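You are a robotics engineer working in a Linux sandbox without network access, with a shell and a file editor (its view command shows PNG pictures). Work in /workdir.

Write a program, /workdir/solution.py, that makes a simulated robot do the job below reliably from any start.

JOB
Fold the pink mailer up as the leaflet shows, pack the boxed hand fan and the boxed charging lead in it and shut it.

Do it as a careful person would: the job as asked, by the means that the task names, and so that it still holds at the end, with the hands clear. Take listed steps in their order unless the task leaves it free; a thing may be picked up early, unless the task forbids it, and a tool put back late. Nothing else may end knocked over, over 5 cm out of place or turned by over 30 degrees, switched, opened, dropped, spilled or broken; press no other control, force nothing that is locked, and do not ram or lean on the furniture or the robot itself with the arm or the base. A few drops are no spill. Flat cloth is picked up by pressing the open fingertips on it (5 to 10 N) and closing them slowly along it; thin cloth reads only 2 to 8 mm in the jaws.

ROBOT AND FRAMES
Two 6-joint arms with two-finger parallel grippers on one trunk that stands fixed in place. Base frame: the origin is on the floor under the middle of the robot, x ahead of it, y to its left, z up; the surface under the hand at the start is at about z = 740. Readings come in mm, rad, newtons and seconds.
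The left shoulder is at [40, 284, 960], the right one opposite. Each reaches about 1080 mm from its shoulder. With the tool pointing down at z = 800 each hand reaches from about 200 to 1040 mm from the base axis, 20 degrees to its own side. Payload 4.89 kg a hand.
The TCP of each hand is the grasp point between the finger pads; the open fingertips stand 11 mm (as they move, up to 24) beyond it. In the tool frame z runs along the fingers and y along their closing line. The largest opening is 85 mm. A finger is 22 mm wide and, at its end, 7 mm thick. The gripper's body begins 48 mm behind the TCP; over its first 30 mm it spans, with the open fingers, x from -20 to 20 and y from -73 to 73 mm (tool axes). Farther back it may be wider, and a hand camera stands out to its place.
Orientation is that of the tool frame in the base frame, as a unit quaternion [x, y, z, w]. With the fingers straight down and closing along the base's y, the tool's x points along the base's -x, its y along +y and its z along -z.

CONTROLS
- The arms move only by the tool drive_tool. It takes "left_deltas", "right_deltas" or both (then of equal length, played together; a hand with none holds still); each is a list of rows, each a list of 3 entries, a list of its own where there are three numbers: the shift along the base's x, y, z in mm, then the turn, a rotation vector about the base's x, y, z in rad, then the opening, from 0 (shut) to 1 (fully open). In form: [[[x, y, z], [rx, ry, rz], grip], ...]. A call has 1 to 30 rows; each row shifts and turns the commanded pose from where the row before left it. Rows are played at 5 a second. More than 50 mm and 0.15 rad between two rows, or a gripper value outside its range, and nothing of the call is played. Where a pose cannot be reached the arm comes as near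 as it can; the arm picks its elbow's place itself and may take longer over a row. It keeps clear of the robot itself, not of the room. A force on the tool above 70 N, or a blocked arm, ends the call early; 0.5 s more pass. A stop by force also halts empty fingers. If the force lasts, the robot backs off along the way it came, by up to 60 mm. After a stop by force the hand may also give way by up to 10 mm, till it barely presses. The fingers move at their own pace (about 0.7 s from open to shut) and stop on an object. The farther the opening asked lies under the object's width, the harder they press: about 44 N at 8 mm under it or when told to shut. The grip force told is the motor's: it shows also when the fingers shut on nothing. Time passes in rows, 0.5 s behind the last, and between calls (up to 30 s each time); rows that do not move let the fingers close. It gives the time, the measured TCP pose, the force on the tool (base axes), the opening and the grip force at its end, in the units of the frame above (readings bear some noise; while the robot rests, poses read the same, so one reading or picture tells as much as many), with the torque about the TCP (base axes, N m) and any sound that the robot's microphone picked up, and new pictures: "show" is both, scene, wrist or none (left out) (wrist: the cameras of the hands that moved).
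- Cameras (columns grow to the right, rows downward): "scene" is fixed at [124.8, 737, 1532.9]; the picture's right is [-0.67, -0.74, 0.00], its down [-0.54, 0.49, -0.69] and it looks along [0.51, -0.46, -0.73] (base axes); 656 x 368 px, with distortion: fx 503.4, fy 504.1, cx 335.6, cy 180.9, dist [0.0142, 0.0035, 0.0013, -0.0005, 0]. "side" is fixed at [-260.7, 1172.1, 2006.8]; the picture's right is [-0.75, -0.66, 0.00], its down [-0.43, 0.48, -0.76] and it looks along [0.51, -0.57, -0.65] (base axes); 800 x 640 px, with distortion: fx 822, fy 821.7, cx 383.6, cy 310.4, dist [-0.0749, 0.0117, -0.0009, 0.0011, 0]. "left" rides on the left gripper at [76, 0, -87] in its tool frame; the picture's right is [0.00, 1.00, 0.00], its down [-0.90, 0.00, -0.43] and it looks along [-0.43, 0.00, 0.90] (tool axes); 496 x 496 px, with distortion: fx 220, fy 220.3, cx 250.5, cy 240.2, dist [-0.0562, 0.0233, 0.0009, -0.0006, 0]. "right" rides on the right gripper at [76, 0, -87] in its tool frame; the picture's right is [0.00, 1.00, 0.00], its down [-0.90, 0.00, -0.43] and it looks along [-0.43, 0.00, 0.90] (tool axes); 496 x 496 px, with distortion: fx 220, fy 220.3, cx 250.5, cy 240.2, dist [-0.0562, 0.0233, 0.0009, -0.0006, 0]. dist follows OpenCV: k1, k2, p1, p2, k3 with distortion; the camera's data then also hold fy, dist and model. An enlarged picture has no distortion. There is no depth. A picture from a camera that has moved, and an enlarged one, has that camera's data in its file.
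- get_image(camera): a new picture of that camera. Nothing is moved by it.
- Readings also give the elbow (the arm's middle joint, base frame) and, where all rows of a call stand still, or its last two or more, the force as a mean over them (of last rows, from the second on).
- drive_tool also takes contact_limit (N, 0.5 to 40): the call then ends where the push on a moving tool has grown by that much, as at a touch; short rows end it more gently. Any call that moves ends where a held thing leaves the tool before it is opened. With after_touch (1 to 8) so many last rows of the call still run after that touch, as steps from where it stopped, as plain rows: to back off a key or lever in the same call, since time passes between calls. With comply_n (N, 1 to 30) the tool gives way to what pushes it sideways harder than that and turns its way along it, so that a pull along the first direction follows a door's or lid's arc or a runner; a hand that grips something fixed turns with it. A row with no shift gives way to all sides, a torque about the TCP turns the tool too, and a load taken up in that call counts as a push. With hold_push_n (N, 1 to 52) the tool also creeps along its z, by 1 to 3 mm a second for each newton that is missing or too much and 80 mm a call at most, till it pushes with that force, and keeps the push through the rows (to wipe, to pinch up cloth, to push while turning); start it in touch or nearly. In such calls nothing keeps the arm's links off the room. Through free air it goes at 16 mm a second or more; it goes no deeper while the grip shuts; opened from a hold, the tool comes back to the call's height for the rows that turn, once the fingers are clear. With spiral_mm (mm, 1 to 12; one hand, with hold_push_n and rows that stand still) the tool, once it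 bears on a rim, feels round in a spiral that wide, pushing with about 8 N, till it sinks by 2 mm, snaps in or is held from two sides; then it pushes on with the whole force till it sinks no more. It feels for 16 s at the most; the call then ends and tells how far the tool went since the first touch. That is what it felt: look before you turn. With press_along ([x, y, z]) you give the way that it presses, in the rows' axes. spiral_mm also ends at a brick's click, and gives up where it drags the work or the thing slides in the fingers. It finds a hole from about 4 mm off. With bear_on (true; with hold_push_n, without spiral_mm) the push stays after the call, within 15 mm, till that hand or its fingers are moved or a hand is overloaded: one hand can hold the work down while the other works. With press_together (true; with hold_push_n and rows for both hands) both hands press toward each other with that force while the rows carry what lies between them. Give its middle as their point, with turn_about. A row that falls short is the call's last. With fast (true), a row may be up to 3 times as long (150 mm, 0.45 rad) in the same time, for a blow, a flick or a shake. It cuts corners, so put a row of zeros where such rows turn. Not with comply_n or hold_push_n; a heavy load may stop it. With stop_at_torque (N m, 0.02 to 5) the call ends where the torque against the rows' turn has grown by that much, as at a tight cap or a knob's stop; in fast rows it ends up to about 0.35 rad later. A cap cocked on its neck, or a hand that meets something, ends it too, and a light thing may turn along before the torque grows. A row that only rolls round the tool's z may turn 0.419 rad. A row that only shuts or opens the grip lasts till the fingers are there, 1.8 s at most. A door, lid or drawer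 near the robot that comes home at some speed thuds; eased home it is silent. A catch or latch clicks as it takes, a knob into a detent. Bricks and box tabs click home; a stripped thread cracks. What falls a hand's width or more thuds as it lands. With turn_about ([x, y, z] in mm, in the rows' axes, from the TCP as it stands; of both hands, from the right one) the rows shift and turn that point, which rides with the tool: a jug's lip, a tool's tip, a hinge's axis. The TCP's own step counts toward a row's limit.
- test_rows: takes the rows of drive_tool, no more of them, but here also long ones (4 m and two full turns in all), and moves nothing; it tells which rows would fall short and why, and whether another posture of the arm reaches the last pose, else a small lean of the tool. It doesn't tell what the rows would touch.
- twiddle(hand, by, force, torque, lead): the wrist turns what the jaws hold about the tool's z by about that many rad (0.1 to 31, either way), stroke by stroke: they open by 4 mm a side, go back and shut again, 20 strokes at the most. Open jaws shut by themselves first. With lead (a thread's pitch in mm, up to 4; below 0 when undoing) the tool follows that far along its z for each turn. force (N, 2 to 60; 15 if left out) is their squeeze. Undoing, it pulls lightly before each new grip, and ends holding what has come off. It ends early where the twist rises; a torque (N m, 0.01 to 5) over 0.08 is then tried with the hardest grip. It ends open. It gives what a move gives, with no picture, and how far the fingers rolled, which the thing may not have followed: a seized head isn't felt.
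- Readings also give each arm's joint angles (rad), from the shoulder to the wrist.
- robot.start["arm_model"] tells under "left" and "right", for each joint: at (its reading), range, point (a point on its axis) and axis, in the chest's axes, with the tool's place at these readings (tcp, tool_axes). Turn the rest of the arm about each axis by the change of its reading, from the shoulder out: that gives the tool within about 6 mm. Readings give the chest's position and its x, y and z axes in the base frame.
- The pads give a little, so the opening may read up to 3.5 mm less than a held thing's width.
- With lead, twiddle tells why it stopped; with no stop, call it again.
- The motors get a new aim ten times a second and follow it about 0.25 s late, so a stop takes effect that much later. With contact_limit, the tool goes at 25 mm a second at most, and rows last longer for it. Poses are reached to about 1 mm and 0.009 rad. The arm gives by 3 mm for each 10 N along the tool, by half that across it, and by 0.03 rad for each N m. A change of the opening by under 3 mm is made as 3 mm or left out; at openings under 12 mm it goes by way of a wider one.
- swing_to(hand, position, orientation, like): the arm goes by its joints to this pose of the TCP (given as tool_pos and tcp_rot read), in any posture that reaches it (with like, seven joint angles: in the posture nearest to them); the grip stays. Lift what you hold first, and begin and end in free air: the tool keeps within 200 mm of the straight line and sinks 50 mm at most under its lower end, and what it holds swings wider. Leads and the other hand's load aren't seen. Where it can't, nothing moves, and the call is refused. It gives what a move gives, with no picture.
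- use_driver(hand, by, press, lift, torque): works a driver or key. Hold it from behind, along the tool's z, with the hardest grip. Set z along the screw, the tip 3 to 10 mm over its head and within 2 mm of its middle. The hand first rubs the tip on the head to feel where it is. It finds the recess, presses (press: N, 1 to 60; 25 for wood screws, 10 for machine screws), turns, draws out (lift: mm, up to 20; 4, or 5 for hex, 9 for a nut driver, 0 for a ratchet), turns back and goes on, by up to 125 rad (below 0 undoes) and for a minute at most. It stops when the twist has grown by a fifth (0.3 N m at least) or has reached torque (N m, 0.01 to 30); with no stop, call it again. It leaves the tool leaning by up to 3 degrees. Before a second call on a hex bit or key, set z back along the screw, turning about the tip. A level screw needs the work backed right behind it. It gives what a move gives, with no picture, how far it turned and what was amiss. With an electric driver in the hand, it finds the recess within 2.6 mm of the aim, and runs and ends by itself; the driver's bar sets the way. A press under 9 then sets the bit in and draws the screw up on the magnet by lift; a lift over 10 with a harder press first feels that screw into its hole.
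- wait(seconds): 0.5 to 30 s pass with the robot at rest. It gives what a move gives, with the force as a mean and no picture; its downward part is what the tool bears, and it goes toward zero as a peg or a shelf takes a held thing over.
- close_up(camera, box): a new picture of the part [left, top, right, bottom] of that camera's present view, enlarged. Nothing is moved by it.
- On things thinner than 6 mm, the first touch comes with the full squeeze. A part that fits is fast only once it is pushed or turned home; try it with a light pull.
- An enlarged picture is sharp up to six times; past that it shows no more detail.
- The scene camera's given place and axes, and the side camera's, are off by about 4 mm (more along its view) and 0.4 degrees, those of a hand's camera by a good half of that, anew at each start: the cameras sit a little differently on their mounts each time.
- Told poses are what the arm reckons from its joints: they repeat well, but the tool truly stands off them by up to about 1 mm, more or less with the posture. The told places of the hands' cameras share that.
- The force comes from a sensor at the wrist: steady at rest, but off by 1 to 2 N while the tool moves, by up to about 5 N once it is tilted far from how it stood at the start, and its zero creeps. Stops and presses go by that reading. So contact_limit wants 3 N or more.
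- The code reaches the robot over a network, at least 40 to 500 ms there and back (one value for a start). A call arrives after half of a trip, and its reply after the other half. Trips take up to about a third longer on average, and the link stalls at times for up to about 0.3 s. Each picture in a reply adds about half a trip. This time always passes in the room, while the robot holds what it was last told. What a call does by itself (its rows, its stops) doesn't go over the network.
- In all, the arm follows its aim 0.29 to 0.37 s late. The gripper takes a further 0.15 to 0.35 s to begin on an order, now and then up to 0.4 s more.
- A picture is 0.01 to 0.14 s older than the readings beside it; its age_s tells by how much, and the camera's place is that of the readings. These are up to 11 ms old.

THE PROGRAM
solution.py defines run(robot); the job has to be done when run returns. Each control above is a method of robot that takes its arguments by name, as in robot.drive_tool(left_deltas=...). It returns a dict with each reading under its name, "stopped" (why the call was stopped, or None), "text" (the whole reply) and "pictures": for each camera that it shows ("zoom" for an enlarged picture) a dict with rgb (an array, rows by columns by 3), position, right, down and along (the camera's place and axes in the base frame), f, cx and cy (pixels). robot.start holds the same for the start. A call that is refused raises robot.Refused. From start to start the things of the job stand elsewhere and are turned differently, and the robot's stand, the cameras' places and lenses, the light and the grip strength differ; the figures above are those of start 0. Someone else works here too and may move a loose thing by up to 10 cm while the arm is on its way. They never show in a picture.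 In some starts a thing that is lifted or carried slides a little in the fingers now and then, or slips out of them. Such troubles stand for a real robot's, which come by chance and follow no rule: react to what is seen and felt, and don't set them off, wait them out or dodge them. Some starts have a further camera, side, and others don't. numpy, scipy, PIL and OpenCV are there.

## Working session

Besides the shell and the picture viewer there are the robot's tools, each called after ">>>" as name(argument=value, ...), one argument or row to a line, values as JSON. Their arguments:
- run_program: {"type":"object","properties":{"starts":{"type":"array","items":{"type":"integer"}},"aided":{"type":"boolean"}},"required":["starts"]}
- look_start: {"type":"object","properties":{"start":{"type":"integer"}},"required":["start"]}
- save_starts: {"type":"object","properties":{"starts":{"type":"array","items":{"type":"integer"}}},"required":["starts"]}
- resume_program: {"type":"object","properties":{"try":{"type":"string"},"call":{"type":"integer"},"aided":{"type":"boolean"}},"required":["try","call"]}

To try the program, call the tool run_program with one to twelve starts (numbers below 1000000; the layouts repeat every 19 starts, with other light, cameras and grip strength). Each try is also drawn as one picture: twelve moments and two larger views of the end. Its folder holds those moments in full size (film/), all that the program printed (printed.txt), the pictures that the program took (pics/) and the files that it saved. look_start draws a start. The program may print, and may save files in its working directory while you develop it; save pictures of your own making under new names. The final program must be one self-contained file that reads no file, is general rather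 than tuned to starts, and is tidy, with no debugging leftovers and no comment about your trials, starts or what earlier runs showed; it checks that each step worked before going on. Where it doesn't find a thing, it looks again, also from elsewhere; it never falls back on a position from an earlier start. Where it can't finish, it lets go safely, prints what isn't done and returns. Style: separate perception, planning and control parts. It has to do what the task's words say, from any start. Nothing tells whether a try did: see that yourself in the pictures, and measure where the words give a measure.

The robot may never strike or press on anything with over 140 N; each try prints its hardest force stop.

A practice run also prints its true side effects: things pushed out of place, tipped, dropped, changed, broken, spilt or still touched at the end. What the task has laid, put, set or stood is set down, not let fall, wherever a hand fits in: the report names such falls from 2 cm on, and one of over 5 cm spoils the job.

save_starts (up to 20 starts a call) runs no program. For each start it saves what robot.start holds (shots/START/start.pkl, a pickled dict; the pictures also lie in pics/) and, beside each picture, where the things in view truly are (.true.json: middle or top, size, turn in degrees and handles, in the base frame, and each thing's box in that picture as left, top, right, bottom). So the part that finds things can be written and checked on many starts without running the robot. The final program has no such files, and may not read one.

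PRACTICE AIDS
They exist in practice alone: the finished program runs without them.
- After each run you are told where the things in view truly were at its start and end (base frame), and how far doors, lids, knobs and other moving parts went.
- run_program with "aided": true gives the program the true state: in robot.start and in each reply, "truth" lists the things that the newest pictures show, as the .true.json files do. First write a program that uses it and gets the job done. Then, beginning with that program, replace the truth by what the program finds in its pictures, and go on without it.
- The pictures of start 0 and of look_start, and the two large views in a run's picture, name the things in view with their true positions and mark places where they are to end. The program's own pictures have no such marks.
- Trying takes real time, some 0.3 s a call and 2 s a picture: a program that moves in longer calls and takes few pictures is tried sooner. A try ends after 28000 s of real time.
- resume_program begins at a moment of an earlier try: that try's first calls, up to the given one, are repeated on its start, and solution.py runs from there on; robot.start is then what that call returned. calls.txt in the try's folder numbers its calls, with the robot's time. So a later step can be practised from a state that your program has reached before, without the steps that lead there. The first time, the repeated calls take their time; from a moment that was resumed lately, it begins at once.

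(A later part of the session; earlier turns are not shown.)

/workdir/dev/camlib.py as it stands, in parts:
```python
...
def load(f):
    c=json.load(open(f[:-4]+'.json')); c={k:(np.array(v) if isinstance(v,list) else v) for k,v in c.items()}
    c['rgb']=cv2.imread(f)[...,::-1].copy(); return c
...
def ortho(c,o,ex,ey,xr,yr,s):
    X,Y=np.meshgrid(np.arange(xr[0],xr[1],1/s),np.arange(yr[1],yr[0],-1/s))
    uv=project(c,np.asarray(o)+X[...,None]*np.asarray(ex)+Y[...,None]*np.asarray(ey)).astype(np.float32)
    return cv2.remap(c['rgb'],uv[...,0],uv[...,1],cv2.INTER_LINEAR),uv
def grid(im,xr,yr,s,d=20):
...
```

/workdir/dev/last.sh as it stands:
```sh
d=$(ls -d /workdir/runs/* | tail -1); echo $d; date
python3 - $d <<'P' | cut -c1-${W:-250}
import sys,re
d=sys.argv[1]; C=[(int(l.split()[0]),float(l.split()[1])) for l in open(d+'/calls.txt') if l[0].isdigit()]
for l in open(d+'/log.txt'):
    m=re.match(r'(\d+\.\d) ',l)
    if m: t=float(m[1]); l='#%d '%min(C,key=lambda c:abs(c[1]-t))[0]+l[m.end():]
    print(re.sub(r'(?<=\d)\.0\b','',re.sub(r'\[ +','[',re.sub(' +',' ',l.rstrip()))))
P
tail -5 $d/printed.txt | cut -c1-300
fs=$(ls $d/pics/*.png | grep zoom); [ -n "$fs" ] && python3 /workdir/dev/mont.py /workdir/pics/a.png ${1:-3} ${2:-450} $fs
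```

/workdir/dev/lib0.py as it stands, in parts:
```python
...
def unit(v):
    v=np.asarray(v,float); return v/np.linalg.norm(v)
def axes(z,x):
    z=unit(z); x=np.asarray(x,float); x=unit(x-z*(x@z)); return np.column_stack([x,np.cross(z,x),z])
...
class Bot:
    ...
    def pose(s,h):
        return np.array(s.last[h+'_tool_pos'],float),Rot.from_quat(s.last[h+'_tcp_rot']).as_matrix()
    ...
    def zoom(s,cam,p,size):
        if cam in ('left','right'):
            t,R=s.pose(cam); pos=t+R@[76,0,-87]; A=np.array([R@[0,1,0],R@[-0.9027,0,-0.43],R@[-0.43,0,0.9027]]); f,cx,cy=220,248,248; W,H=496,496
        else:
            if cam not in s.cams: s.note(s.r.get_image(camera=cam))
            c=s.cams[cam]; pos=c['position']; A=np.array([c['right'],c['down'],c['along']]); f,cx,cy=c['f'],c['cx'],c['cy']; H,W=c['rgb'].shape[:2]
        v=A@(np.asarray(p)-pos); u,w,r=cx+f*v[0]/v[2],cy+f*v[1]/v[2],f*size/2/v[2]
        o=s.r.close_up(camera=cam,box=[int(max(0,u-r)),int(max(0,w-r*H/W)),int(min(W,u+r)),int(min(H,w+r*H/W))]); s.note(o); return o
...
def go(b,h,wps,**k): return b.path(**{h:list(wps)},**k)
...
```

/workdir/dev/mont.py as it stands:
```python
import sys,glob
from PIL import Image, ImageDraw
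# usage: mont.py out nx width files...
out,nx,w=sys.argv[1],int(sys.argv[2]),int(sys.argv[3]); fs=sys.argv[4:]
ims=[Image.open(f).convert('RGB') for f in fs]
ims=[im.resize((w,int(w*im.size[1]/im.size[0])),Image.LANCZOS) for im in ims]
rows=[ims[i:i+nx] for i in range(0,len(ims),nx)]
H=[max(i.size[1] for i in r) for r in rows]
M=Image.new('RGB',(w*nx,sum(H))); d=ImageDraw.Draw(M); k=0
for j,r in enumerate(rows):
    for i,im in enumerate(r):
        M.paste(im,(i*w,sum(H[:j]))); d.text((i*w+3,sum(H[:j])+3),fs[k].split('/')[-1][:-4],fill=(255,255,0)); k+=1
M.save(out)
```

>>> run_program(
  starts=[5],
  aided=true,
)

```text
start 5: the program crashed; ended at 279 s after 116 calls; force stops 1, the hardest at 73 N; side effects: mailer right side is still touched; mailer left inner is still touched; mailer right inner is still touched; picture: runs/031_start5/film.png
truly, at the start (base frame, mm): pink mailer middle [672.0, 166.0, 741.0], turned -92.0 degrees; boxed hand fan middle [630.0, -183.0, 758.0], turned 29.0 degrees; pink mailer inside top [676.0, 166.0, 743.0], turned -92.0 degrees; boxed charging lead middle [839.0, -143.0, 749.0], turned -35.0 degrees; pink mailer left front ear middle [574.0, 305.0, 741.0], turned to -0.0 degrees (shut 90.0, open 0.0); pink mailer left outer wall middle [677.0, 312.0, 741.0], turned to -0.0 degrees (shut 90.0, open 0.0); pink mailer left wall top middle [678.0, 353.0, 741.0], turned to 0.0 degrees (shut 90.0, open 0.0); pink mailer left inner wall middle [680.0, 393.0, 741.0], turned to 0.0 degrees (shut 90.0, open 0.0); electric cross screwdriver middle [663.0, -521.0, 899.0], turned 0.0 degrees; pink mailer right inner wall middle [664.0, -61.0, 741.0], turned to 0.0 degrees (shut 90.0, open 0.0); cross screwdriver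 middle [748.0, -521.0, 841.0], turned 0.0 degrees; pink mailer right wall top middle [665.0, -21.0, 741.0], turned to 0.0 degrees (shut 90.0, open 0.0); pink mailer front wall middle [568.0, 170.0, 741.0], turned to 0.0 degrees (shut 90.0, open 0.0); way bar (green end pushed in: it drives in; red: o middle [663.0, -526.0, 848.0], slid to 5.0 (shut -5.0, open 5.0); pink mailer left back ear middle [779.0, 298.0, 741.0], turned to 0.0 degrees (shut 90.0, open 0.0); pink mailer right outer wall middle [667.0, 20.0, 741.0], turned to -0.0 degrees (shut 90.0, open 0.0)
truly, at the end (base frame, mm): pink mailer middle [627.0, 191.0, 741.0], turned -89.0 degrees; boxed hand fan middle [630.0, -183.0, 758.0], turned 29.0 degrees; pink mailer inside top [631.0, 191.0, 743.0], turned -89.0 degrees; boxed charging lead middle [839.0, -143.0, 749.0], turned -35.0 degrees; pink mailer right wall top middle [628.0, 86.0, 820.0], turned to 8.3 degrees (shut 90.0, open 0.0); pink mailer left inner wall middle [624.0, 418.0, 741.0], turned to 0.4 degrees (shut 90.0, open 0.0); pink mailer right outer wall middle [628.0, 84.0, 779.0], turned to 92.2 degrees (shut 90.0, open 0.0); pink mailer right inner wall middle [628.0, 123.0, 815.0], turned to 92.7 degrees (shut 90.0, open 0.0); pink mailer left wall top middle [625.0, 378.0, 741.0], turned to -0.4 degrees (shut 90.0, open 0.0); pink mailer right front ear middle [584.0, 91.0, 783.0], turned to 100.2 degrees (shut 90.0, open 0.0); pink mailer right back ear middle [682.0, 89.0, 787.0], turned to 94.9 degrees (shut 90.0, open 0.0); pink mailer left outer wall middle [625.0, 337.0, 742.0], turned to 0.0 degrees (shut 90.0, open 0.0); pink mailer left back ear middle [680.0, 302.0, 787.0], turned to 79.5 degrees (shut 90.0, open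 0.0); pink mailer left front ear middle [582.0, 295.0, 783.0], turned to 91.3 degrees (shut 90.0, open 0.0); pink mailer front wall middle [553.0, 190.0, 778.0], turned to 78.5 degrees (shut 90.0, open 0.0); pink mailer right lid wing middle [742.0, 67.0, 873.0], turned to -1.4 degrees (shut 90.0, open 0.0)
truly, parts that move: pink mailer left front ear turns from 90 (shut) to 0 (open) degrees: -0 at the start, -27.9 to 153.8 on the way, 91.3 at the end; pink mailer left outer wall turns from 90 (shut) to 0 (open) degrees: -0 at the start, -3.4 to 7.5 on the way, 0 at the end; pink mailer left wall top turns from 90 (shut) to 0 (open) degrees: 0 at the start, -0.9 to 1.2 on the way, -0.4 at the end; pink mailer left inner wall turns from 90 (shut) to 0 (open) degrees: 0 at the start, 0 to 1.6 on the way, 0.4 at the end; pink mailer right inner wall turns from 90 (shut) to 0 (open) degrees: 0 at the start, 0 to 96.5 on the way, 92.7 at the end; pink mailer right wall top turns from 90 (shut) to 0 (open) degrees: 0 at the start, -1.5 to 25.3 on the way, 8.3 at the end; pink mailer front wall turns from 90 (shut) to 0 (open) degrees: 0 at the start, 0 to 147.2 on the way, 78.5 at the end; way bar (green end pushed in: it drives in; red: o slides from -5 (shut) to 5 (open) mm: 5 at the start, 5 to 5 on the way, 5 at the end
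Traceback (most recent call last):
  File "solution.py", line 215, in run
    side_up(b,1); roll(b,1); lock(b,1)
                             ~~~~^^^^^
  File "solution.py", line 203, in lock
    go(b,h,[O(.14,z)]*2); F.rep(b,f'z{z}')
    ~~^^^^^^^^^^^^^^^^^^
  File "solution.py", line 84, in go
    def go(b,h,wps,**k): return b.path(**{h:list(wps)},**k)
                                ~~~~~~^^^^^^^^^^^^^^^^^^^^^
  File "solution.py", line 61, in path
    return s.path(step,astep,show,opts,**{h:[tuple(x) for x in W[h][r:]] for h in W})
           ~~~~~~^^^^^^^^^^^^^^^^^^^^^^^^^^^^^^^^^^^^^^^^^^^^^^^^^^^^^^^^^^^^^^^^^^^^
  File "solution.py", line 61, in path
    return s.path(step,astep,show,opts,**{h:[tuple(x) for x in W[h][r:]] for h in W})
           ~~~~~~^^^^^^^^^^^^^^^^^^^^^^^^^^^^^^^^^^^^^^^^^^^^^^^^^^^^^^^^^^^^^^^^^^^^
  File "solution.py", line 56, in path
    if any('out of reach' in k or 'leant' in k for k in ex) or 'blocked' in st or 'passed its limit' in st: raise RuntimeError('fault')
                                                                                                            ^^^^^^^^^^^^^^^^^^^^^^^^^^^
RuntimeError: fault
```

```bash
cd /workdir; bash dev/last.sh 2 496
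```

```text
/workdir/runs/031_start5
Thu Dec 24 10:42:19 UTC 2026
#3 hold L [-40.4 -105.4 110.9] [-0.5 -0.3 0.2] R [50.1 75.8 6.5] [4.4 -9.4 34.4] m[672, 166, 741] -92 t0
#6 in L [-40.4 -140.7 0.2] [-2.6 -10.1 2.8] R [50. 118.6 6.5] [4.2 -7.9 34. ] m[672, 166, 741] -92 t0
#7 pry L [-40.4 -120.5 50.5] [-1.3 -8.3 1.6] R [50.1 118.8 6.5] [4.2 -7.7 34.2] m[672, 166, 741] -92 t0 FW=41
#8 free L [-39.9 -147.8 3.6] [-0.5 -0.8 0.2] R [50.1 118.8 6.5] [3.9 -7. 34.4] m[672, 166, 741] -92 t0 FW=15
#10 bent L [-40. -17.4 32.9] [0.2 -7.4 7.7] R [49.9 76.2 6.8] [3.7 -4.9 33.4] m[672, 166, 741] -92 t0 FW=147 LFE=-28 RFE=-28
#11 back L [-40.1 -83.2 57.1] [-0.3 -0.4 -0.4] R [49.9 76.2 6.7] [4.1 -5.4 33.8] m[672, 166, 741] -92 t0 FW=87 LFE=-13 RFE=-13
#13 pinch L [-39.9 -66.5 47.5] [2.4 0.6 0.2] R [49.9 76.3 6.8] [1.5 -5.3 34.1] m[672, 166, 741] -92 t0 FW=89 LFE=-13 RFE=-13
#16 moved L [-40.1 -65.9 51. ] [0.7 0.6 -0.4] R [276.2 112.6 149.8] [0.6 0.3 -0.1] m[625, 191, 744] -90 t1 BW=1 FW=89 LFE=-13 RFE=-13
#21 hold L [-39.8 299.5 100.5] [-0.2 -0.3 0.2] R [214.2 0.3 5.5] [3. -7.2 35. ] m[626, 191, 742] -90 t0 FW=87 RFE=-13
#24 in L [-41. 338.8 0.9] [0. 6.9 -0.3] R [214.1 0.4 5.4] [2.9 -6.8 35.5] m[625, 191, 742] -90 t0 FW=87 RFE=-13 RIW=1
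#25 pry L [-42.6 314.7 83. ] [-3.7 11. 4.1] R [214.1 0.3 5.5] [3. -6.5 35.1] m[624, 191, 741] -90 t0 FW=87 L=17 RFE=-13 RIW=1 RWT=-1 TF=23
#26 free L [-40.1 347.1 1.8] [0.2 0.2 0.6] R [214.1 0.4 5.5] [2.5 -6.6 35. ] m[624, 191, 742] -90 t0 BW=-1 FW=87 L=2 RFE=-13 RIW=1 ROW=-1 TF=6
#27 in L [-40.1 338.5 1.4] [0.3 0.3 0.3] R [214.1 0.4 5.5] [2.6 -6.1 35.2] m[624, 191, 742] -90 t0 BW=-1 FW=87 L=2 RFE=-13 RIW=1 ROW=-1 TF=6
#28 el22 L [-40.4 314.4 95.3] [0.8 2.5 0.2] R [214. 0.4 5.5] [2.3 -6.1 34.8] m[624, 191, 742] -90 t0 BW=9 FW=87 L=14 RFE=-13 RIW=1 RWT=-1 TF=12
#29 el46 L [-40.2 254. 185.2] [0.3 2.4 0.2] R [214. 0.4 5.5] [2.9 -5.3 34.7] m[624, 191, 742] -90 t0 BW=28 FW=87 L=19 RFE=-13 RIW=1 RWT=-1 TF=14
#30 el75 L [-40.2 136.6 244.3] [0.1 1.4 1. ] R [214. 0.5 5.5] [3. -5.4 34.6] m[624, 191, 742] -90 t0 BW=48 FW=87 L=32 RFE=-13 RIW=1 RWT=-1 TF=13
#31 el115 L [-40.4 -34.7 220.1] [0.7 0.8 1.6] R [214. 0.4 5.4] [2.5 -5.5 34.5] m[624, 191, 742] -90 t0 BW=92 FW=87 LFE=-13 L=30 RFE=-13 RIW=1 RWT=-1 TF=12
#32 el135 L [-40. -138.5 204.1] [4. 3.9 3.7] R [214. 2.5 5.4] [1.9 -5.9 35.1] m[624, 191, 742] -90 t0 BW=115 FW=87 LFE=-13 L=26 RFE=-13 RIW=1 RWT=-1 TF=10
#33 el135 L [-39.9 -105.8 176.5] [4.2 4. 2.7] R [214. 2.5 5.4] [2.4 -5.7 34.9] m[624, 191, 742] -90 t0 BW=117 FW=87 LFE=-13 L=23 RFE=-13 RIW=1 RWT=-1 TF=9
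#34 el127 L [-39.9 33.7 49.9] [3.9 5.1 4.5] R [214. 2.5 5.5] [2.1 -5.6 35.3] m[624, 191, 742] -90 t0 BW=126 FW=87 L=14 RFE=-13 RIW=1 RWT=-1
#35 el140 L [-40.1 25.1 42.4] [3.2 8.3 6.6] R [214. 2.6 5.4] [2.4 -5.2 35. ] m[624, 191, 742] -90 t0 BW=137 FW=87 LBE=-2 L=14 RBE=-2 RFE=-13 RIW=1 RWT=-1
#36 el151 L [-39.8 21.5 38.4] [3.6 15.8 17.3] R [214. 2.6 5.5] [2.1 -4.9 34.8] m[624, 191, 741] -90 t0 BW=141 FW=87 LBE=-8 L=14 RBE=-8 RFE=-13 RIW=1 RWT=-1
#37 w8 L [-40.1 19.1 35.5] [4.1 8.8 12. ] R [214. 2.6 5.5] [2.1 -4.7 34.6] m[624, 191, 741] -90 t0 BW=146 FW=86 LBE=-22 L=10 RBE=-22 RFE=-13 RIW=1 RWT=-1
#38 free L [-40.3 88.1 56.2] [4.2 3.5 2.2] R [214. 2.6 5.4] [2.5 -5.2 35.5] m[624, 191, 742] -90 t0 BW=88 LBE=-8 L=12 RBE=-8 RFE=-13 RIW=1 RWT=-1 TF=8
#42 be L [-110.6 9.1 25.4] [-4.5 -0.7 0.1] R [214.2 2.9 5.3] [3.6 -6. 34.9] m[623, 190, 746] -90 t2 BW=79 LBE=94 LFE=-13 LIW=1 LLW=54 LOW=-2 RBE=-8 RFE=-13 RIW=1 ROW=2 RWT=-1
#44 fe L [-109.7 -22.1 24.9] [-1.9 -0.9 -0.9] R [214.3 3.1 5.3] [2.6 -5.6 35. ] m[624, 190, 742] -90 t0 FW=91 LBE=46 LFE=97 LIW=1 LLW=24 LWT=1 RBE=-8 RFE=-13 RIW=1 RWT=-1
#45 look L [-39.6 -10.1 129.9] [-0.9 -1. -1. ] R [214.3 3.2 5.3] [1.9 -5.2 35. ] m[624, 190, 742] -90 t0 BW=82 FW=87 LBE=46 LFE=48 LLW=24 L=14 RBE=-8 RFE=-13 RIW=1 RWT=-1 TF=8
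#48 swept L [-57.1 -0. 43.2] [-2. -1.2 -0.5] R [214.3 3.3 5.3] [2.1 -5.1 34.8] m[625, 190, 742] -90 t0 BW=62 FW=77 LBE=135 LFE=154 LLW=51 LWT=1 RBE=-8 RFE=-13 RIW=1 RWT=-1
#50 shut L [-55.5 0.6 35.5] [-1.2 -1.3 -0.5] R [214.2 3.4 5.1] [2.6 -4.7 35. ] m[625, 190, 742] -90 t0 BW=63 FW=76 LBE=80 LFE=92 LLW=51 LWT=1 RBE=-8 RFE=-13 RIW=1 RWT=-1
#51 free L [-56.8 -10.9 110.9] [-0.3 -0.9 -0.8] R [214.2 3.4 5.1] [3. -4.3 34.9] m[625, 191, 742] -90 t0 BW=63 FW=76 LBE=80 LFE=92 LLW=51 L=11 RBE=-8 RFE=-13 RIW=1 RWT=-1
#57 be L [-213.5 1.1 5.5] [4.7 -6.8 35.1] R [110.7 9.5 24.7] [2. -0.2 -0.7] m[625, 191, 742] -90 t0 BW=90 LBE=80 LFE=92 LIW=1 LWT=-1 RBE=96 RFE=-12 RIW=1 RWT=-1
#59 fe L [-213.6 1.2 5.5] [4.7 -6. 35.2] R [111. -21.8 24.6] [2.2 -0. 0.3] m[625, 191, 742] -90 t0 FW=92 LBE=80 LFE=92 LIW=1 LWT=-1 RBE=48 RFE=97 RIW=1 RWT=-1
#60 look L [-213.6 1.4 5.5] [6. -4.8 36. ] R [40.9 -9.9 129.6] [1.3 -0. 0.8] m[625, 191, 742] -90 t0 BW=85 FW=88 LBE=80 LFE=92 LIW=1 LWT=-1 L=11 RBE=48 RFE=48 TF=8
#63 swept L [-213.6 1.4 5.5] [5.3 -4.8 35.5] R [58. 0. 42.8] [1.8 -0.7 0.6] m[625, 191, 742] -90 t0 BW=76 FW=77 LBE=80 LFE=92 LIW=1 LWT=-1 L=11 RBE=146 RFE=154
#65 shut L [-213.7 1.5 5.4] [4.4 -4.5 35.2] R [57.1 1.1 34.9] [0.5 -0.8 0.1] m[625, 191, 742] -90 t0 BW=66 FW=76 LBE=80 LFE=92 LIW=1 LWT=-1 L=11 RBE=84 RFE=92 RWT=-1
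#66 free L [-213.7 1.5 5.4] [4.4 -4.6 34.9] R [58.6 -9.7 110. ] [0.4 -0.6 -0.1] m[625, 191, 742] -90 t0 BW=66 FW=76 LBE=80 LFE=92 LIW=1 LWT=-1 L=11 RBE=84 RFE=92
#69 nudge L [-213.8 1.5 5.5] [4.7 -5. 35.8] R [95.3 77.7 50.7] [1. 6.3 -0.1] m[625, 191, 754] -90 t6 BW=87 LBE=80 LFE=92 LIW=1 LOW=5 RBE=84 RFE=92 RLW=-15 ROW=-1 RWT=-1
#70 nudged L [-213.8 1.5 5.5] [4. -5.3 35.7] R [94.7 114.7 49.8] [0.7 -0.3 0.1] m[625, 192, 759] -90 t8 BW=61 LBE=80 LFE=91 LIW=1 LOW=6 LWT=1 L=9 RBE=84 RFE=92 RLW=-2 ROW=-1 RWT=-1
#73 nudge L [-213.8 1.6 5.5] [4.4 -4.6 35.5] R [94.4 -74.7 49.9] [0.8 -1.9 -0.8] m[625, 191, 742] -90 t0 FW=91 LBE=80 LFE=91 LIW=1 LLW=50 LWT=-1 RBE=84 RFE=91
#74 nudged L [-213.8 1.6 5.5] [4.5 -4.3 35. ] R [95. -114.1 50.1] [0.4 -0.6 -0.4] m[625, 191, 742] -90 t0 FW=88 LBE=80 LFE=91 LIW=1 LLW=50 LWT=-1 RBE=84 RFE=91
#79 in L [-214. -40.8 5.9] [3.5 -3.8 34.6] R [262.7 0.4 -0.1] [16. -0.4 2.9] m[625, 191, 742] -90 t0 LBE=80 LFE=91 LIW=1 LLW=50 LWT=-1 RBE=84 RFE=91 RLW=-2
#80 pry L [-214. -40.7 5.9] [3.7 -3.6 35. ] R [233.6 0.2 59.7] [6.1 -1.3 4.1] m[625, 191, 742] -90 t0 LBE=80 LFE=91 LIW=1 LLW=50 LWT=-1 RBE=84 RFE=91 RIW=39 RLW=-2 RWT=14
#81 free L [-214.1 -40.7 5.8] [4.2 -3.7 35.1] R [266.9 0.3 3.7] [0.4 -0.5 0.1] m[625, 191, 742] -90 t0 LBE=80 LFE=91 LIW=1 LLW=50 LWT=-1 RBE=84 RFE=91 RIW=14 RLW=-2 RWT=-2
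#82 50 L [-214.1 -40.7 5.8] [5.1 -2.9 34.8] R [201.3 -8.2 98.3] [2. 0.3 -0.1] m[625, 191, 743] -90 t1 FW=88 LBE=80 LFE=91 LIW=1 LOW=1 LWT=-1 RBE=84 RFE=91 RIW=39 RLW=-2 ROW=22 RWT=14
#83 70 L [-214.1 -40.7 5.8] [4.6 -3.2 35.1] R [157.9 -11.7 121.2] [1.6 -0.1 1.4] m[625, 191, 742] -90 t0 FW=88 LBE=80 LFE=91 LIW=1 LWT=-1 RBE=84 RFE=91 RIW=40 RLW=-2 ROW=44 RWT=13
#84 104 L [-214.1 -40.7 5.8] [4.5 -3.6 35.2] R [72.5 -17.5 123.5] [1.1 -0.7 1.3] m[625, 191, 742] -90 t0 FW=88 LBE=80 LFE=91 LIW=1 LWT=-1 L=9 RBE=87 RFE=91 RIW=39 ROW=85 RWT=12
#85 rest L [-214. 1.8 5.4] [3.6 -2.9 34.9] R [182.3 -8.1 151.9] [-0. -0.8 -0.7] m[625, 191, 742] -90 t0 LBE=80 LFE=91 LIW=1 LLW=50 LWT=-1 RBE=84 RFE=91 RIW=20 RLW=-2 ROW=39 RWT=1
#86 ready L [-214. 1.9 5.4] [4.8 -4. 35.7] R [234.7 -8. 58.4] [0.9 -0.3 0.2] m[625, 191, 742] -90 t0 LBE=80 LFE=91 LIW=1 LLW=50 LWT=-1 RBE=84 RFE=91 RIW=20 RLW=-2 ROW=39 RWT=1
#87 roll L [-214.1 1.9 5.4] [4.1 -3. 35.2] R [100.5 -8.2 97.6] [3. -0.4 1. ] m[625, 191, 743] -90 t1 FW=88 LBE=80 LFE=91 LIW=1 LOW=1 LWT=-1 RBE=92 RFE=91 RIW=39 RLW=-2 ROW=90 RWT=13
#88 roll L [-214.1 1.9 5.4] [3.8 -3.1 35. ] R [86. -8.4 79. ] [2.4 0.2 1.7] m[625, 191, 742] -90 t0 FW=88 LBE=80 LFE=91 LIW=1 LWT=-1 RBE=94 RFE=91 RIW=52 RLW=-2 ROW=90 RWT=25
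#89 roll L [-214.1 1.9 5.4] [4.8 -2. 34.2] R [84.9 -7.8 64.2] [1.6 -0.4 11.6] m[625, 191, 741] -90 t0 BW=63 FW=88 LBE=80 LFE=91 LIW=1 LWT=-1 RBE=92 RFE=93 RIW=84 ROW=90 RWT=14
#90 roll L [-214.1 1.7 5.4] [3.8 -1.8 33.5] R [83.2 -7.3 66.2] [-9.8 -4.2 35.6] m[625, 191, 741] -90 t0 BW=63 FW=88 LBE=80 LFE=91 LIW=1 LWT=-1 RBE=90 RFE=92 RIW=96 ROW=90 RWT=6
 ! {'stopped': 'stopped in row 2 (right hand): the held thing left the tool; the commanded pose is now the measured one'}
 ! {'stopped': 'stopped in row 7 (right hand): the held thing left the tool; the commanded pose is now the measured one'}
#93 shut L [-212.9 2.3 5.3] [8.2 -3.2 35.2] R [96.6 -7.6 45.4] [-20.4 -2.1 24.9] m[625, 190, 743] -90 t1 BW=63 FW=85 LBE=80 LFE=91 LIW=2 LOW=-3 LWT=1 RBE=89 RFE=92 RIW=96 ROW=90 RWT=5
 ! {'stopped': 'stopped in row 2 (right hand): the held thing left the tool; the commanded pose is now the measured one'}
 ! {'stopped': 'stopped in row 1 (right hand): the held thing left the tool; the commanded pose is now the measured one'}
 ! {'stopped': 'stopped in row 1 (right hand): the held thing left the tool; the commanded pose is now the measured one'}
 ! {'stopped': 'stopped in row 1 (right hand): the held thing left the tool; the commanded pose is now the measured one'}
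 ! {'stopped': 'stopped in row 1 (right hand): the held thing left the tool; the commanded pose is now the measured one'}
 ! {'stopped': 'stopped in row 2 (right hand): the held thing left the tool; the commanded pose is now the measured one'}
 ! {'stopped': 'stopped in row 1 (right hand): the held thing left the tool; the commanded pose is now the measured one'}
 ! {'stopped': 'stopped in row 1 (right hand): the held thing left the tool; the commanded pose is now the measured one'}
 ! {'stopped': 'stopped in row 1 (right hand): the held thing left the tool; the commanded pose is now the measured one'}
 ! {'stopped': 'stopped in row 1 (right hand): the held thing left the tool; the commanded pose is now the measured one'}
 ! {'stopped': 'stopped in row 1 (right hand): the held thing left the tool; the commanded pose is now the measured one'}
 ! {'stopped': 'stopped in row 1 (right hand): the held thing left the tool; the commanded pose is now the measured one'}
 ! {'stopped': 'stopped in row 1 (right hand): the held thing left the tool; the commanded pose is now the measured one'}
 ! {'stopped': 'stopped in row 1 (right hand): the held thing left the tool; the commanded pose is now the measured one'}
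 ! {'stopped': 'stopped in row 1 (right hand): the held thing left the tool; the commanded pose is now the measured one'}
 ! {'stopped': 'stopped in row 1 (right hand): the held thing left the tool; the commanded pose is now the measured one'}
 ! {'stopped': 'stopped in row 1 (right hand): the held thing left the tool; the commanded pose is now the measured one'}
 ! {'stopped': 'stopped in row 1 (right hand): the held thing left the tool; the commanded pose is now the measured one'}
 ! {'stopped': 'stopped in row 1 (right hand): the held thing left the tool; the commanded pose is now the measured one'}
#113 z12 L [-214.3 1.9 5. ] [5.4 -1.7 34.8] R [97.5 5.7 43.4] [0.5 8.6 61. ] m[626, 190, 741] -90 t0 BW=66 FW=79 LBE=80 LFE=91 LIW=1 LWT=-1 RBE=96 RFE=103 RIW=95 ROW=93 RWT=8
 ! {'stopped': 'stopped in row 1 (right hand): the held thing left the tool; the commanded pose is now the measured one'}
 ! {'stopped': 'stopped in row 2 (right hand): the held thing left the tool; the commanded pose is now the measured one'}
 ! {'stopped': 'stopped in row 1 (right hand): the force on the tool passed its limit at 73 N (the readings are from after the stop); the commanded pose is now the measured one'}
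           ~~~~~~^^^^^^^^^^^^^^^^^^^^^^^^^^^^^^^^^^^^^^^^^^^^^^^^^^^^^^^^^^^^^^^^^^^^
  File "solution.py", line 56, in path
    if any('out of reach' in k or 'leant' in k for k in ex) or 'blocked' in st or 'passed its limit' in st: raise RuntimeError('fault')
                                                                                                            ^^^^^^^^^^^^^^^^^^^^^^^^^^^
RuntimeError: fault
```

```bash
cd /workdir; ls runs/031_start5/film; sed -n '39,46p;67,71p' runs/031_start5/calls.txt; python3 dev/mont.py pics/a.png 2 700 $(ls runs/031_start5/film/* | sed -n '5,8p')
```

```text
00_0s.png
01_18s.png
02_43s.png
03_56s.png
04_72s.png
05_99s.png
06_121s.png
07_150s.png
08_186s.png
09_208s.png
10_244s.png
11_279s.png
39 96.2 s drive_tool
40 99.0 s drive_tool
41 100.9 s drive_tool
42 104.0 s drive_tool
43 106.4 s drive_tool
44 108.4 s drive_tool
45 111.9 s drive_tool
46 114.4 s drive_tool
67 182.2 s drive_tool
68 184.6 s drive_tool
69 186.3 s drive_tool
70 187.3 s drive_tool
71 188.8 s drive_tool
```

View /workdir/pics/a.png

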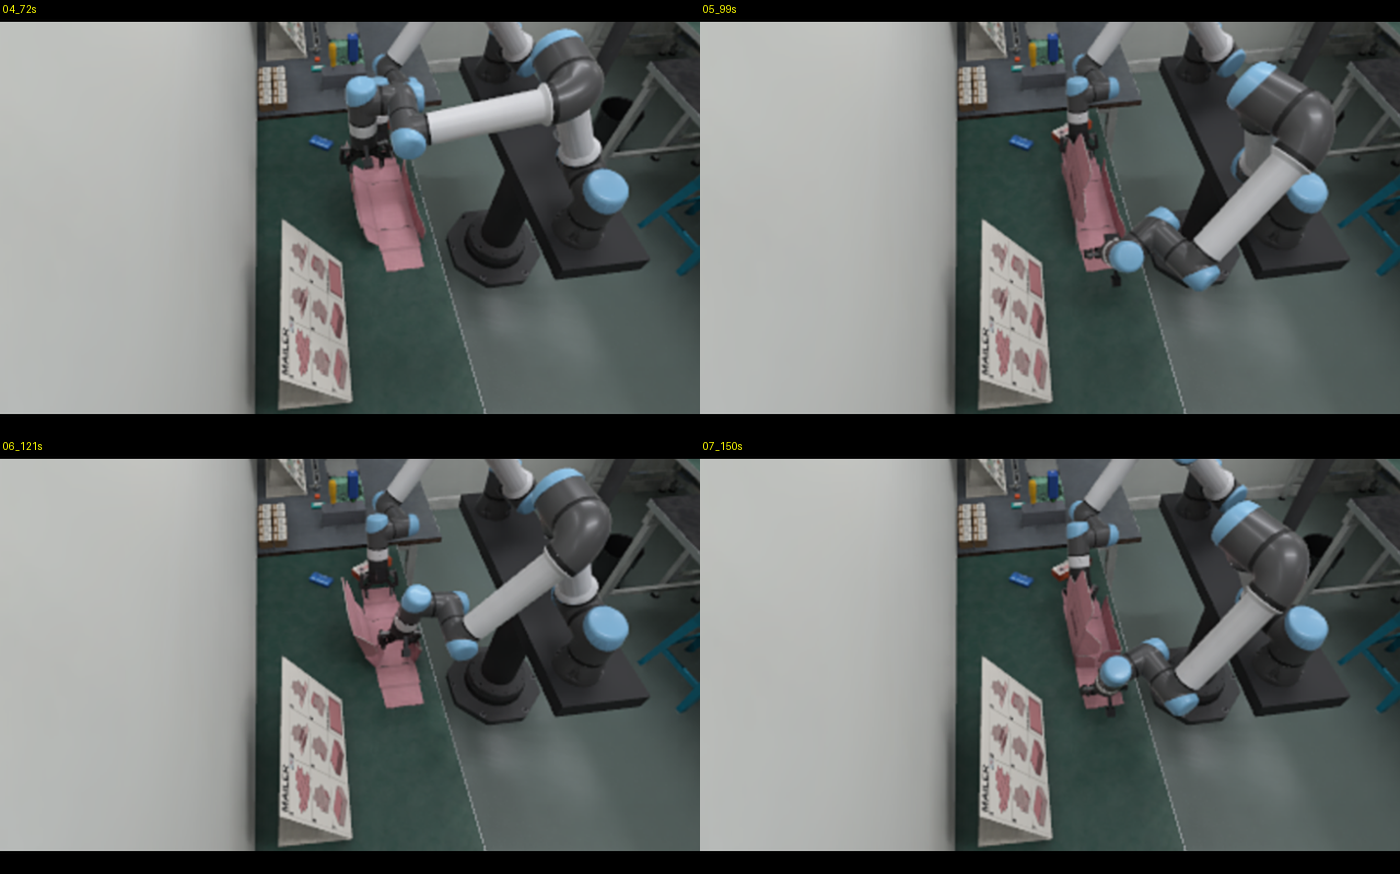

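```bash
cd /workdir/dev; cat > r.py <<'P'
def run(robot):
    b=Bot(robot); c=np.array(robot.start['pictures']['scene']['position']); p=np.array([620,280,930.]); ray=unit(p+[0,0,70]-c)
    z=unit(np.array([0,0,-1.])+ray*ray[2]); side=np.cross(z,ray); out=[]
    for x,g in ((side,1),(-ray,1),(-ray,0),(-side,0)):
        R=axes(z,x); go(b,'left',[(p,R,g)]*6); o=b.zoom('scene',p-70*z,420); out.append((b.pose('left'),o['pictures']['zoom']))
    pickle.dump(out,open('hand.pkl','wb'))
P
cat lib0.py r.py > ../solution.py; python3 fake.py 0 2>&1 | tail -3
```

```text
    R=axes(z,x); go(b,'left',[(p,R,g)]*6); o=b.zoom('scene',p-70*z,420); out.append((b.pose('left'),o['pictures']['zoom']))
                                                                                                    ~~~~~~~~~~~~~^^^^^^^^
KeyError: 'zoom'
```

>>> run_program(
  starts=[0],
  aided=true,
)

```text
start 0: the program ran to its end; ended at 16 s after 8 calls; force stops 0; side effects: none; picture: runs/032_start0/film.png
truly, at the start (base frame, mm): pink mailer middle [576.0, 111.0, 741.0], turned -114.0 degrees; boxed hand fan middle [637.0, -236.0, 758.0], turned 93.0 degrees; pink mailer inside top [579.0, 109.0, 743.0], turned -114.0 degrees; boxed charging lead middle [762.0, -194.0, 749.0], turned 73.0 degrees; electric cross screwdriver middle [563.0, -521.0, 899.0], turned 0.0 degrees; cross screwdriver middle [648.0, -521.0, 841.0], turned 0.0 degrees; way bar (green end pushed in: it drives in; red: o middle [563.0, -526.0, 848.0], slid to 5.0 (shut -5.0, open 5.0); electric cross screwdriver shaft middle [563.0, -520.0, 795.0], turned to -0.0 degrees (shut 0.0, open 360.0); pink mailer left front ear middle [537.0, 276.0, 741.0], turned to -0.0 degrees (shut 90.0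, open 0.0); pink mailer front wall middle [481.0, 153.0, 741.0], turned to 0.0 degrees (shut 90.0, open 0.0); pink mailer left outer wall middle [636.0, 244.0, 741.0], turned to -0.0 degrees (shut 90.0, open 0.0); pink mailer left wall top middle [652.0, 281.0, 741.0], turned to 0.0 degrees (shut 90.0, open 0.0); boxed spare switch middle [891.0, -395.0, 760.0], turned -90.0 degrees; pink mailer left inner wall middle [669.0, 318.0, 741.0], turned to 0.0 degrees (shut 90.0, open 0.0); boxed spare switch middle [889.0, -446.0, 760.0], turned -91.0 degrees; pink mailer right front ear middle [427.0, 30.0, 741.0], turned to -0.0 degrees (shut 90.0, open 0.0)
truly, at the end (base frame, mm): pink mailer middle [576.0, 111.0, 741.0], turned -114.0 degrees; boxed hand fan middle [637.0, -236.0, 758.0], turned 93.0 degrees; pink mailer inside top [579.0, 109.0, 743.0], turned -114.0 degrees; boxed charging lead middle [762.0, -194.0, 749.0], turned 73.0 degrees; pink mailer left wall top middle [652.0, 281.0, 741.0], turned to 0.0 degrees (shut 90.0, open 0.0); pink mailer left outer wall middle [636.0, 244.0, 741.0], turned to -0.0 degrees (shut 90.0, open 0.0); pink mailer left inner wall middle [669.0, 318.0, 741.0], turned to 0.0 degrees (shut 90.0, open 0.0); pink mailer left front ear middle [537.0, 276.0, 741.0], turned to -0.0 degrees (shut 90.0, open 0.0); pink mailer left back ear middle [725.0, 192.0, 741.0], turned to 0.0 degrees (shut 90.0, open 0.0); electric cross screwdriver middle [563.0, -521.0, 899.0], turned 0.0 degrees; cross screwdriver middle [648.0, -521.0, 841.0], turned 0.0 degrees; pink mailer front wall middle [481.0, 153.0, 741.0], turned to 0.0 degrees (shut 90.0, open 0.0); way bar (green end pushed in: it drives in; red: o middle [563.0, -526.0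, 848.0], slid to 5.0 (shut -5.0, open 5.0); pink mailer back wall middle [671.0, 68.0, 741.0], turned to -0.0 degrees (shut 90.0, open 0.0); electric cross screwdriver shaft middle [563.0, -520.0, 795.0], turned to -0.0 degrees (shut 0.0, open 360.0); pink mailer left lid wing middle [816.0, 140.0, 741.0], turned to 0.0 degrees (shut 90.0, open 0.0)
truly, parts that move: way bar (green end pushed in: it drives in; red: o slides from -5 (shut) to 5 (open) mm: 5 at the start, 5 to 5 on the way, 5 at the end; electric cross screwdriver shaft turns from 0 (shut) to 360 (open) degrees: -0 at the start, -0 to -0 on the way, -0 at the end; pink mailer left front ear turns from 90 (shut) to 0 (open) degrees: -0 at the start, -0 to -0 on the way, -0 at the end; pink mailer front wall turns from 90 (shut) to 0 (open) degrees: 0 at the start, 0 to 0 on the way, 0 at the end; pink mailer left outer wall turns from 90 (shut) to 0 (open) degrees: -0 at the start, -0 to -0 on the way, -0 at the end; pink mailer left wall top turns from 90 (shut) to 0 (open) degrees: 0 at the start, 0 to 0 on the way, 0 at the end; pink mailer left inner wall turns from 90 (shut) to 0 (open) degrees: 0 at the start, 0 to 0 on the way, 0 at the end; pink mailer right front ear turns from 90 (shut) to 0 (open) degrees: -0 at the start, -0 to -0 on the way, -0 at the end
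```

```bash
cd /workdir/dev; python3 - <<'P'
import pickle,glob,numpy as np,cv2
from camlib import *
o=pickle.load(open(sorted(glob.glob('../runs/*/hand.pkl'))[-1],'rb')); ims=[]
for i,((p,R),c) in enumerate(o):
    c={k:np.array(v) if isinstance(v,list) else v for k,v in c.items()}
    im,_=ortho(c,p,R[:,0 if i in(0,3) else 1],-R[:,2],(-110,110),(-30,180),2); im=(255*(im/255.)**0.55).astype(np.uint8); ims.append(grid(im,(-110,110),(-30,180),2))
cv2.imwrite('../pics/a.png',np.hstack(ims[:3])[...,::-1])
P
```

```text
(no output)
```

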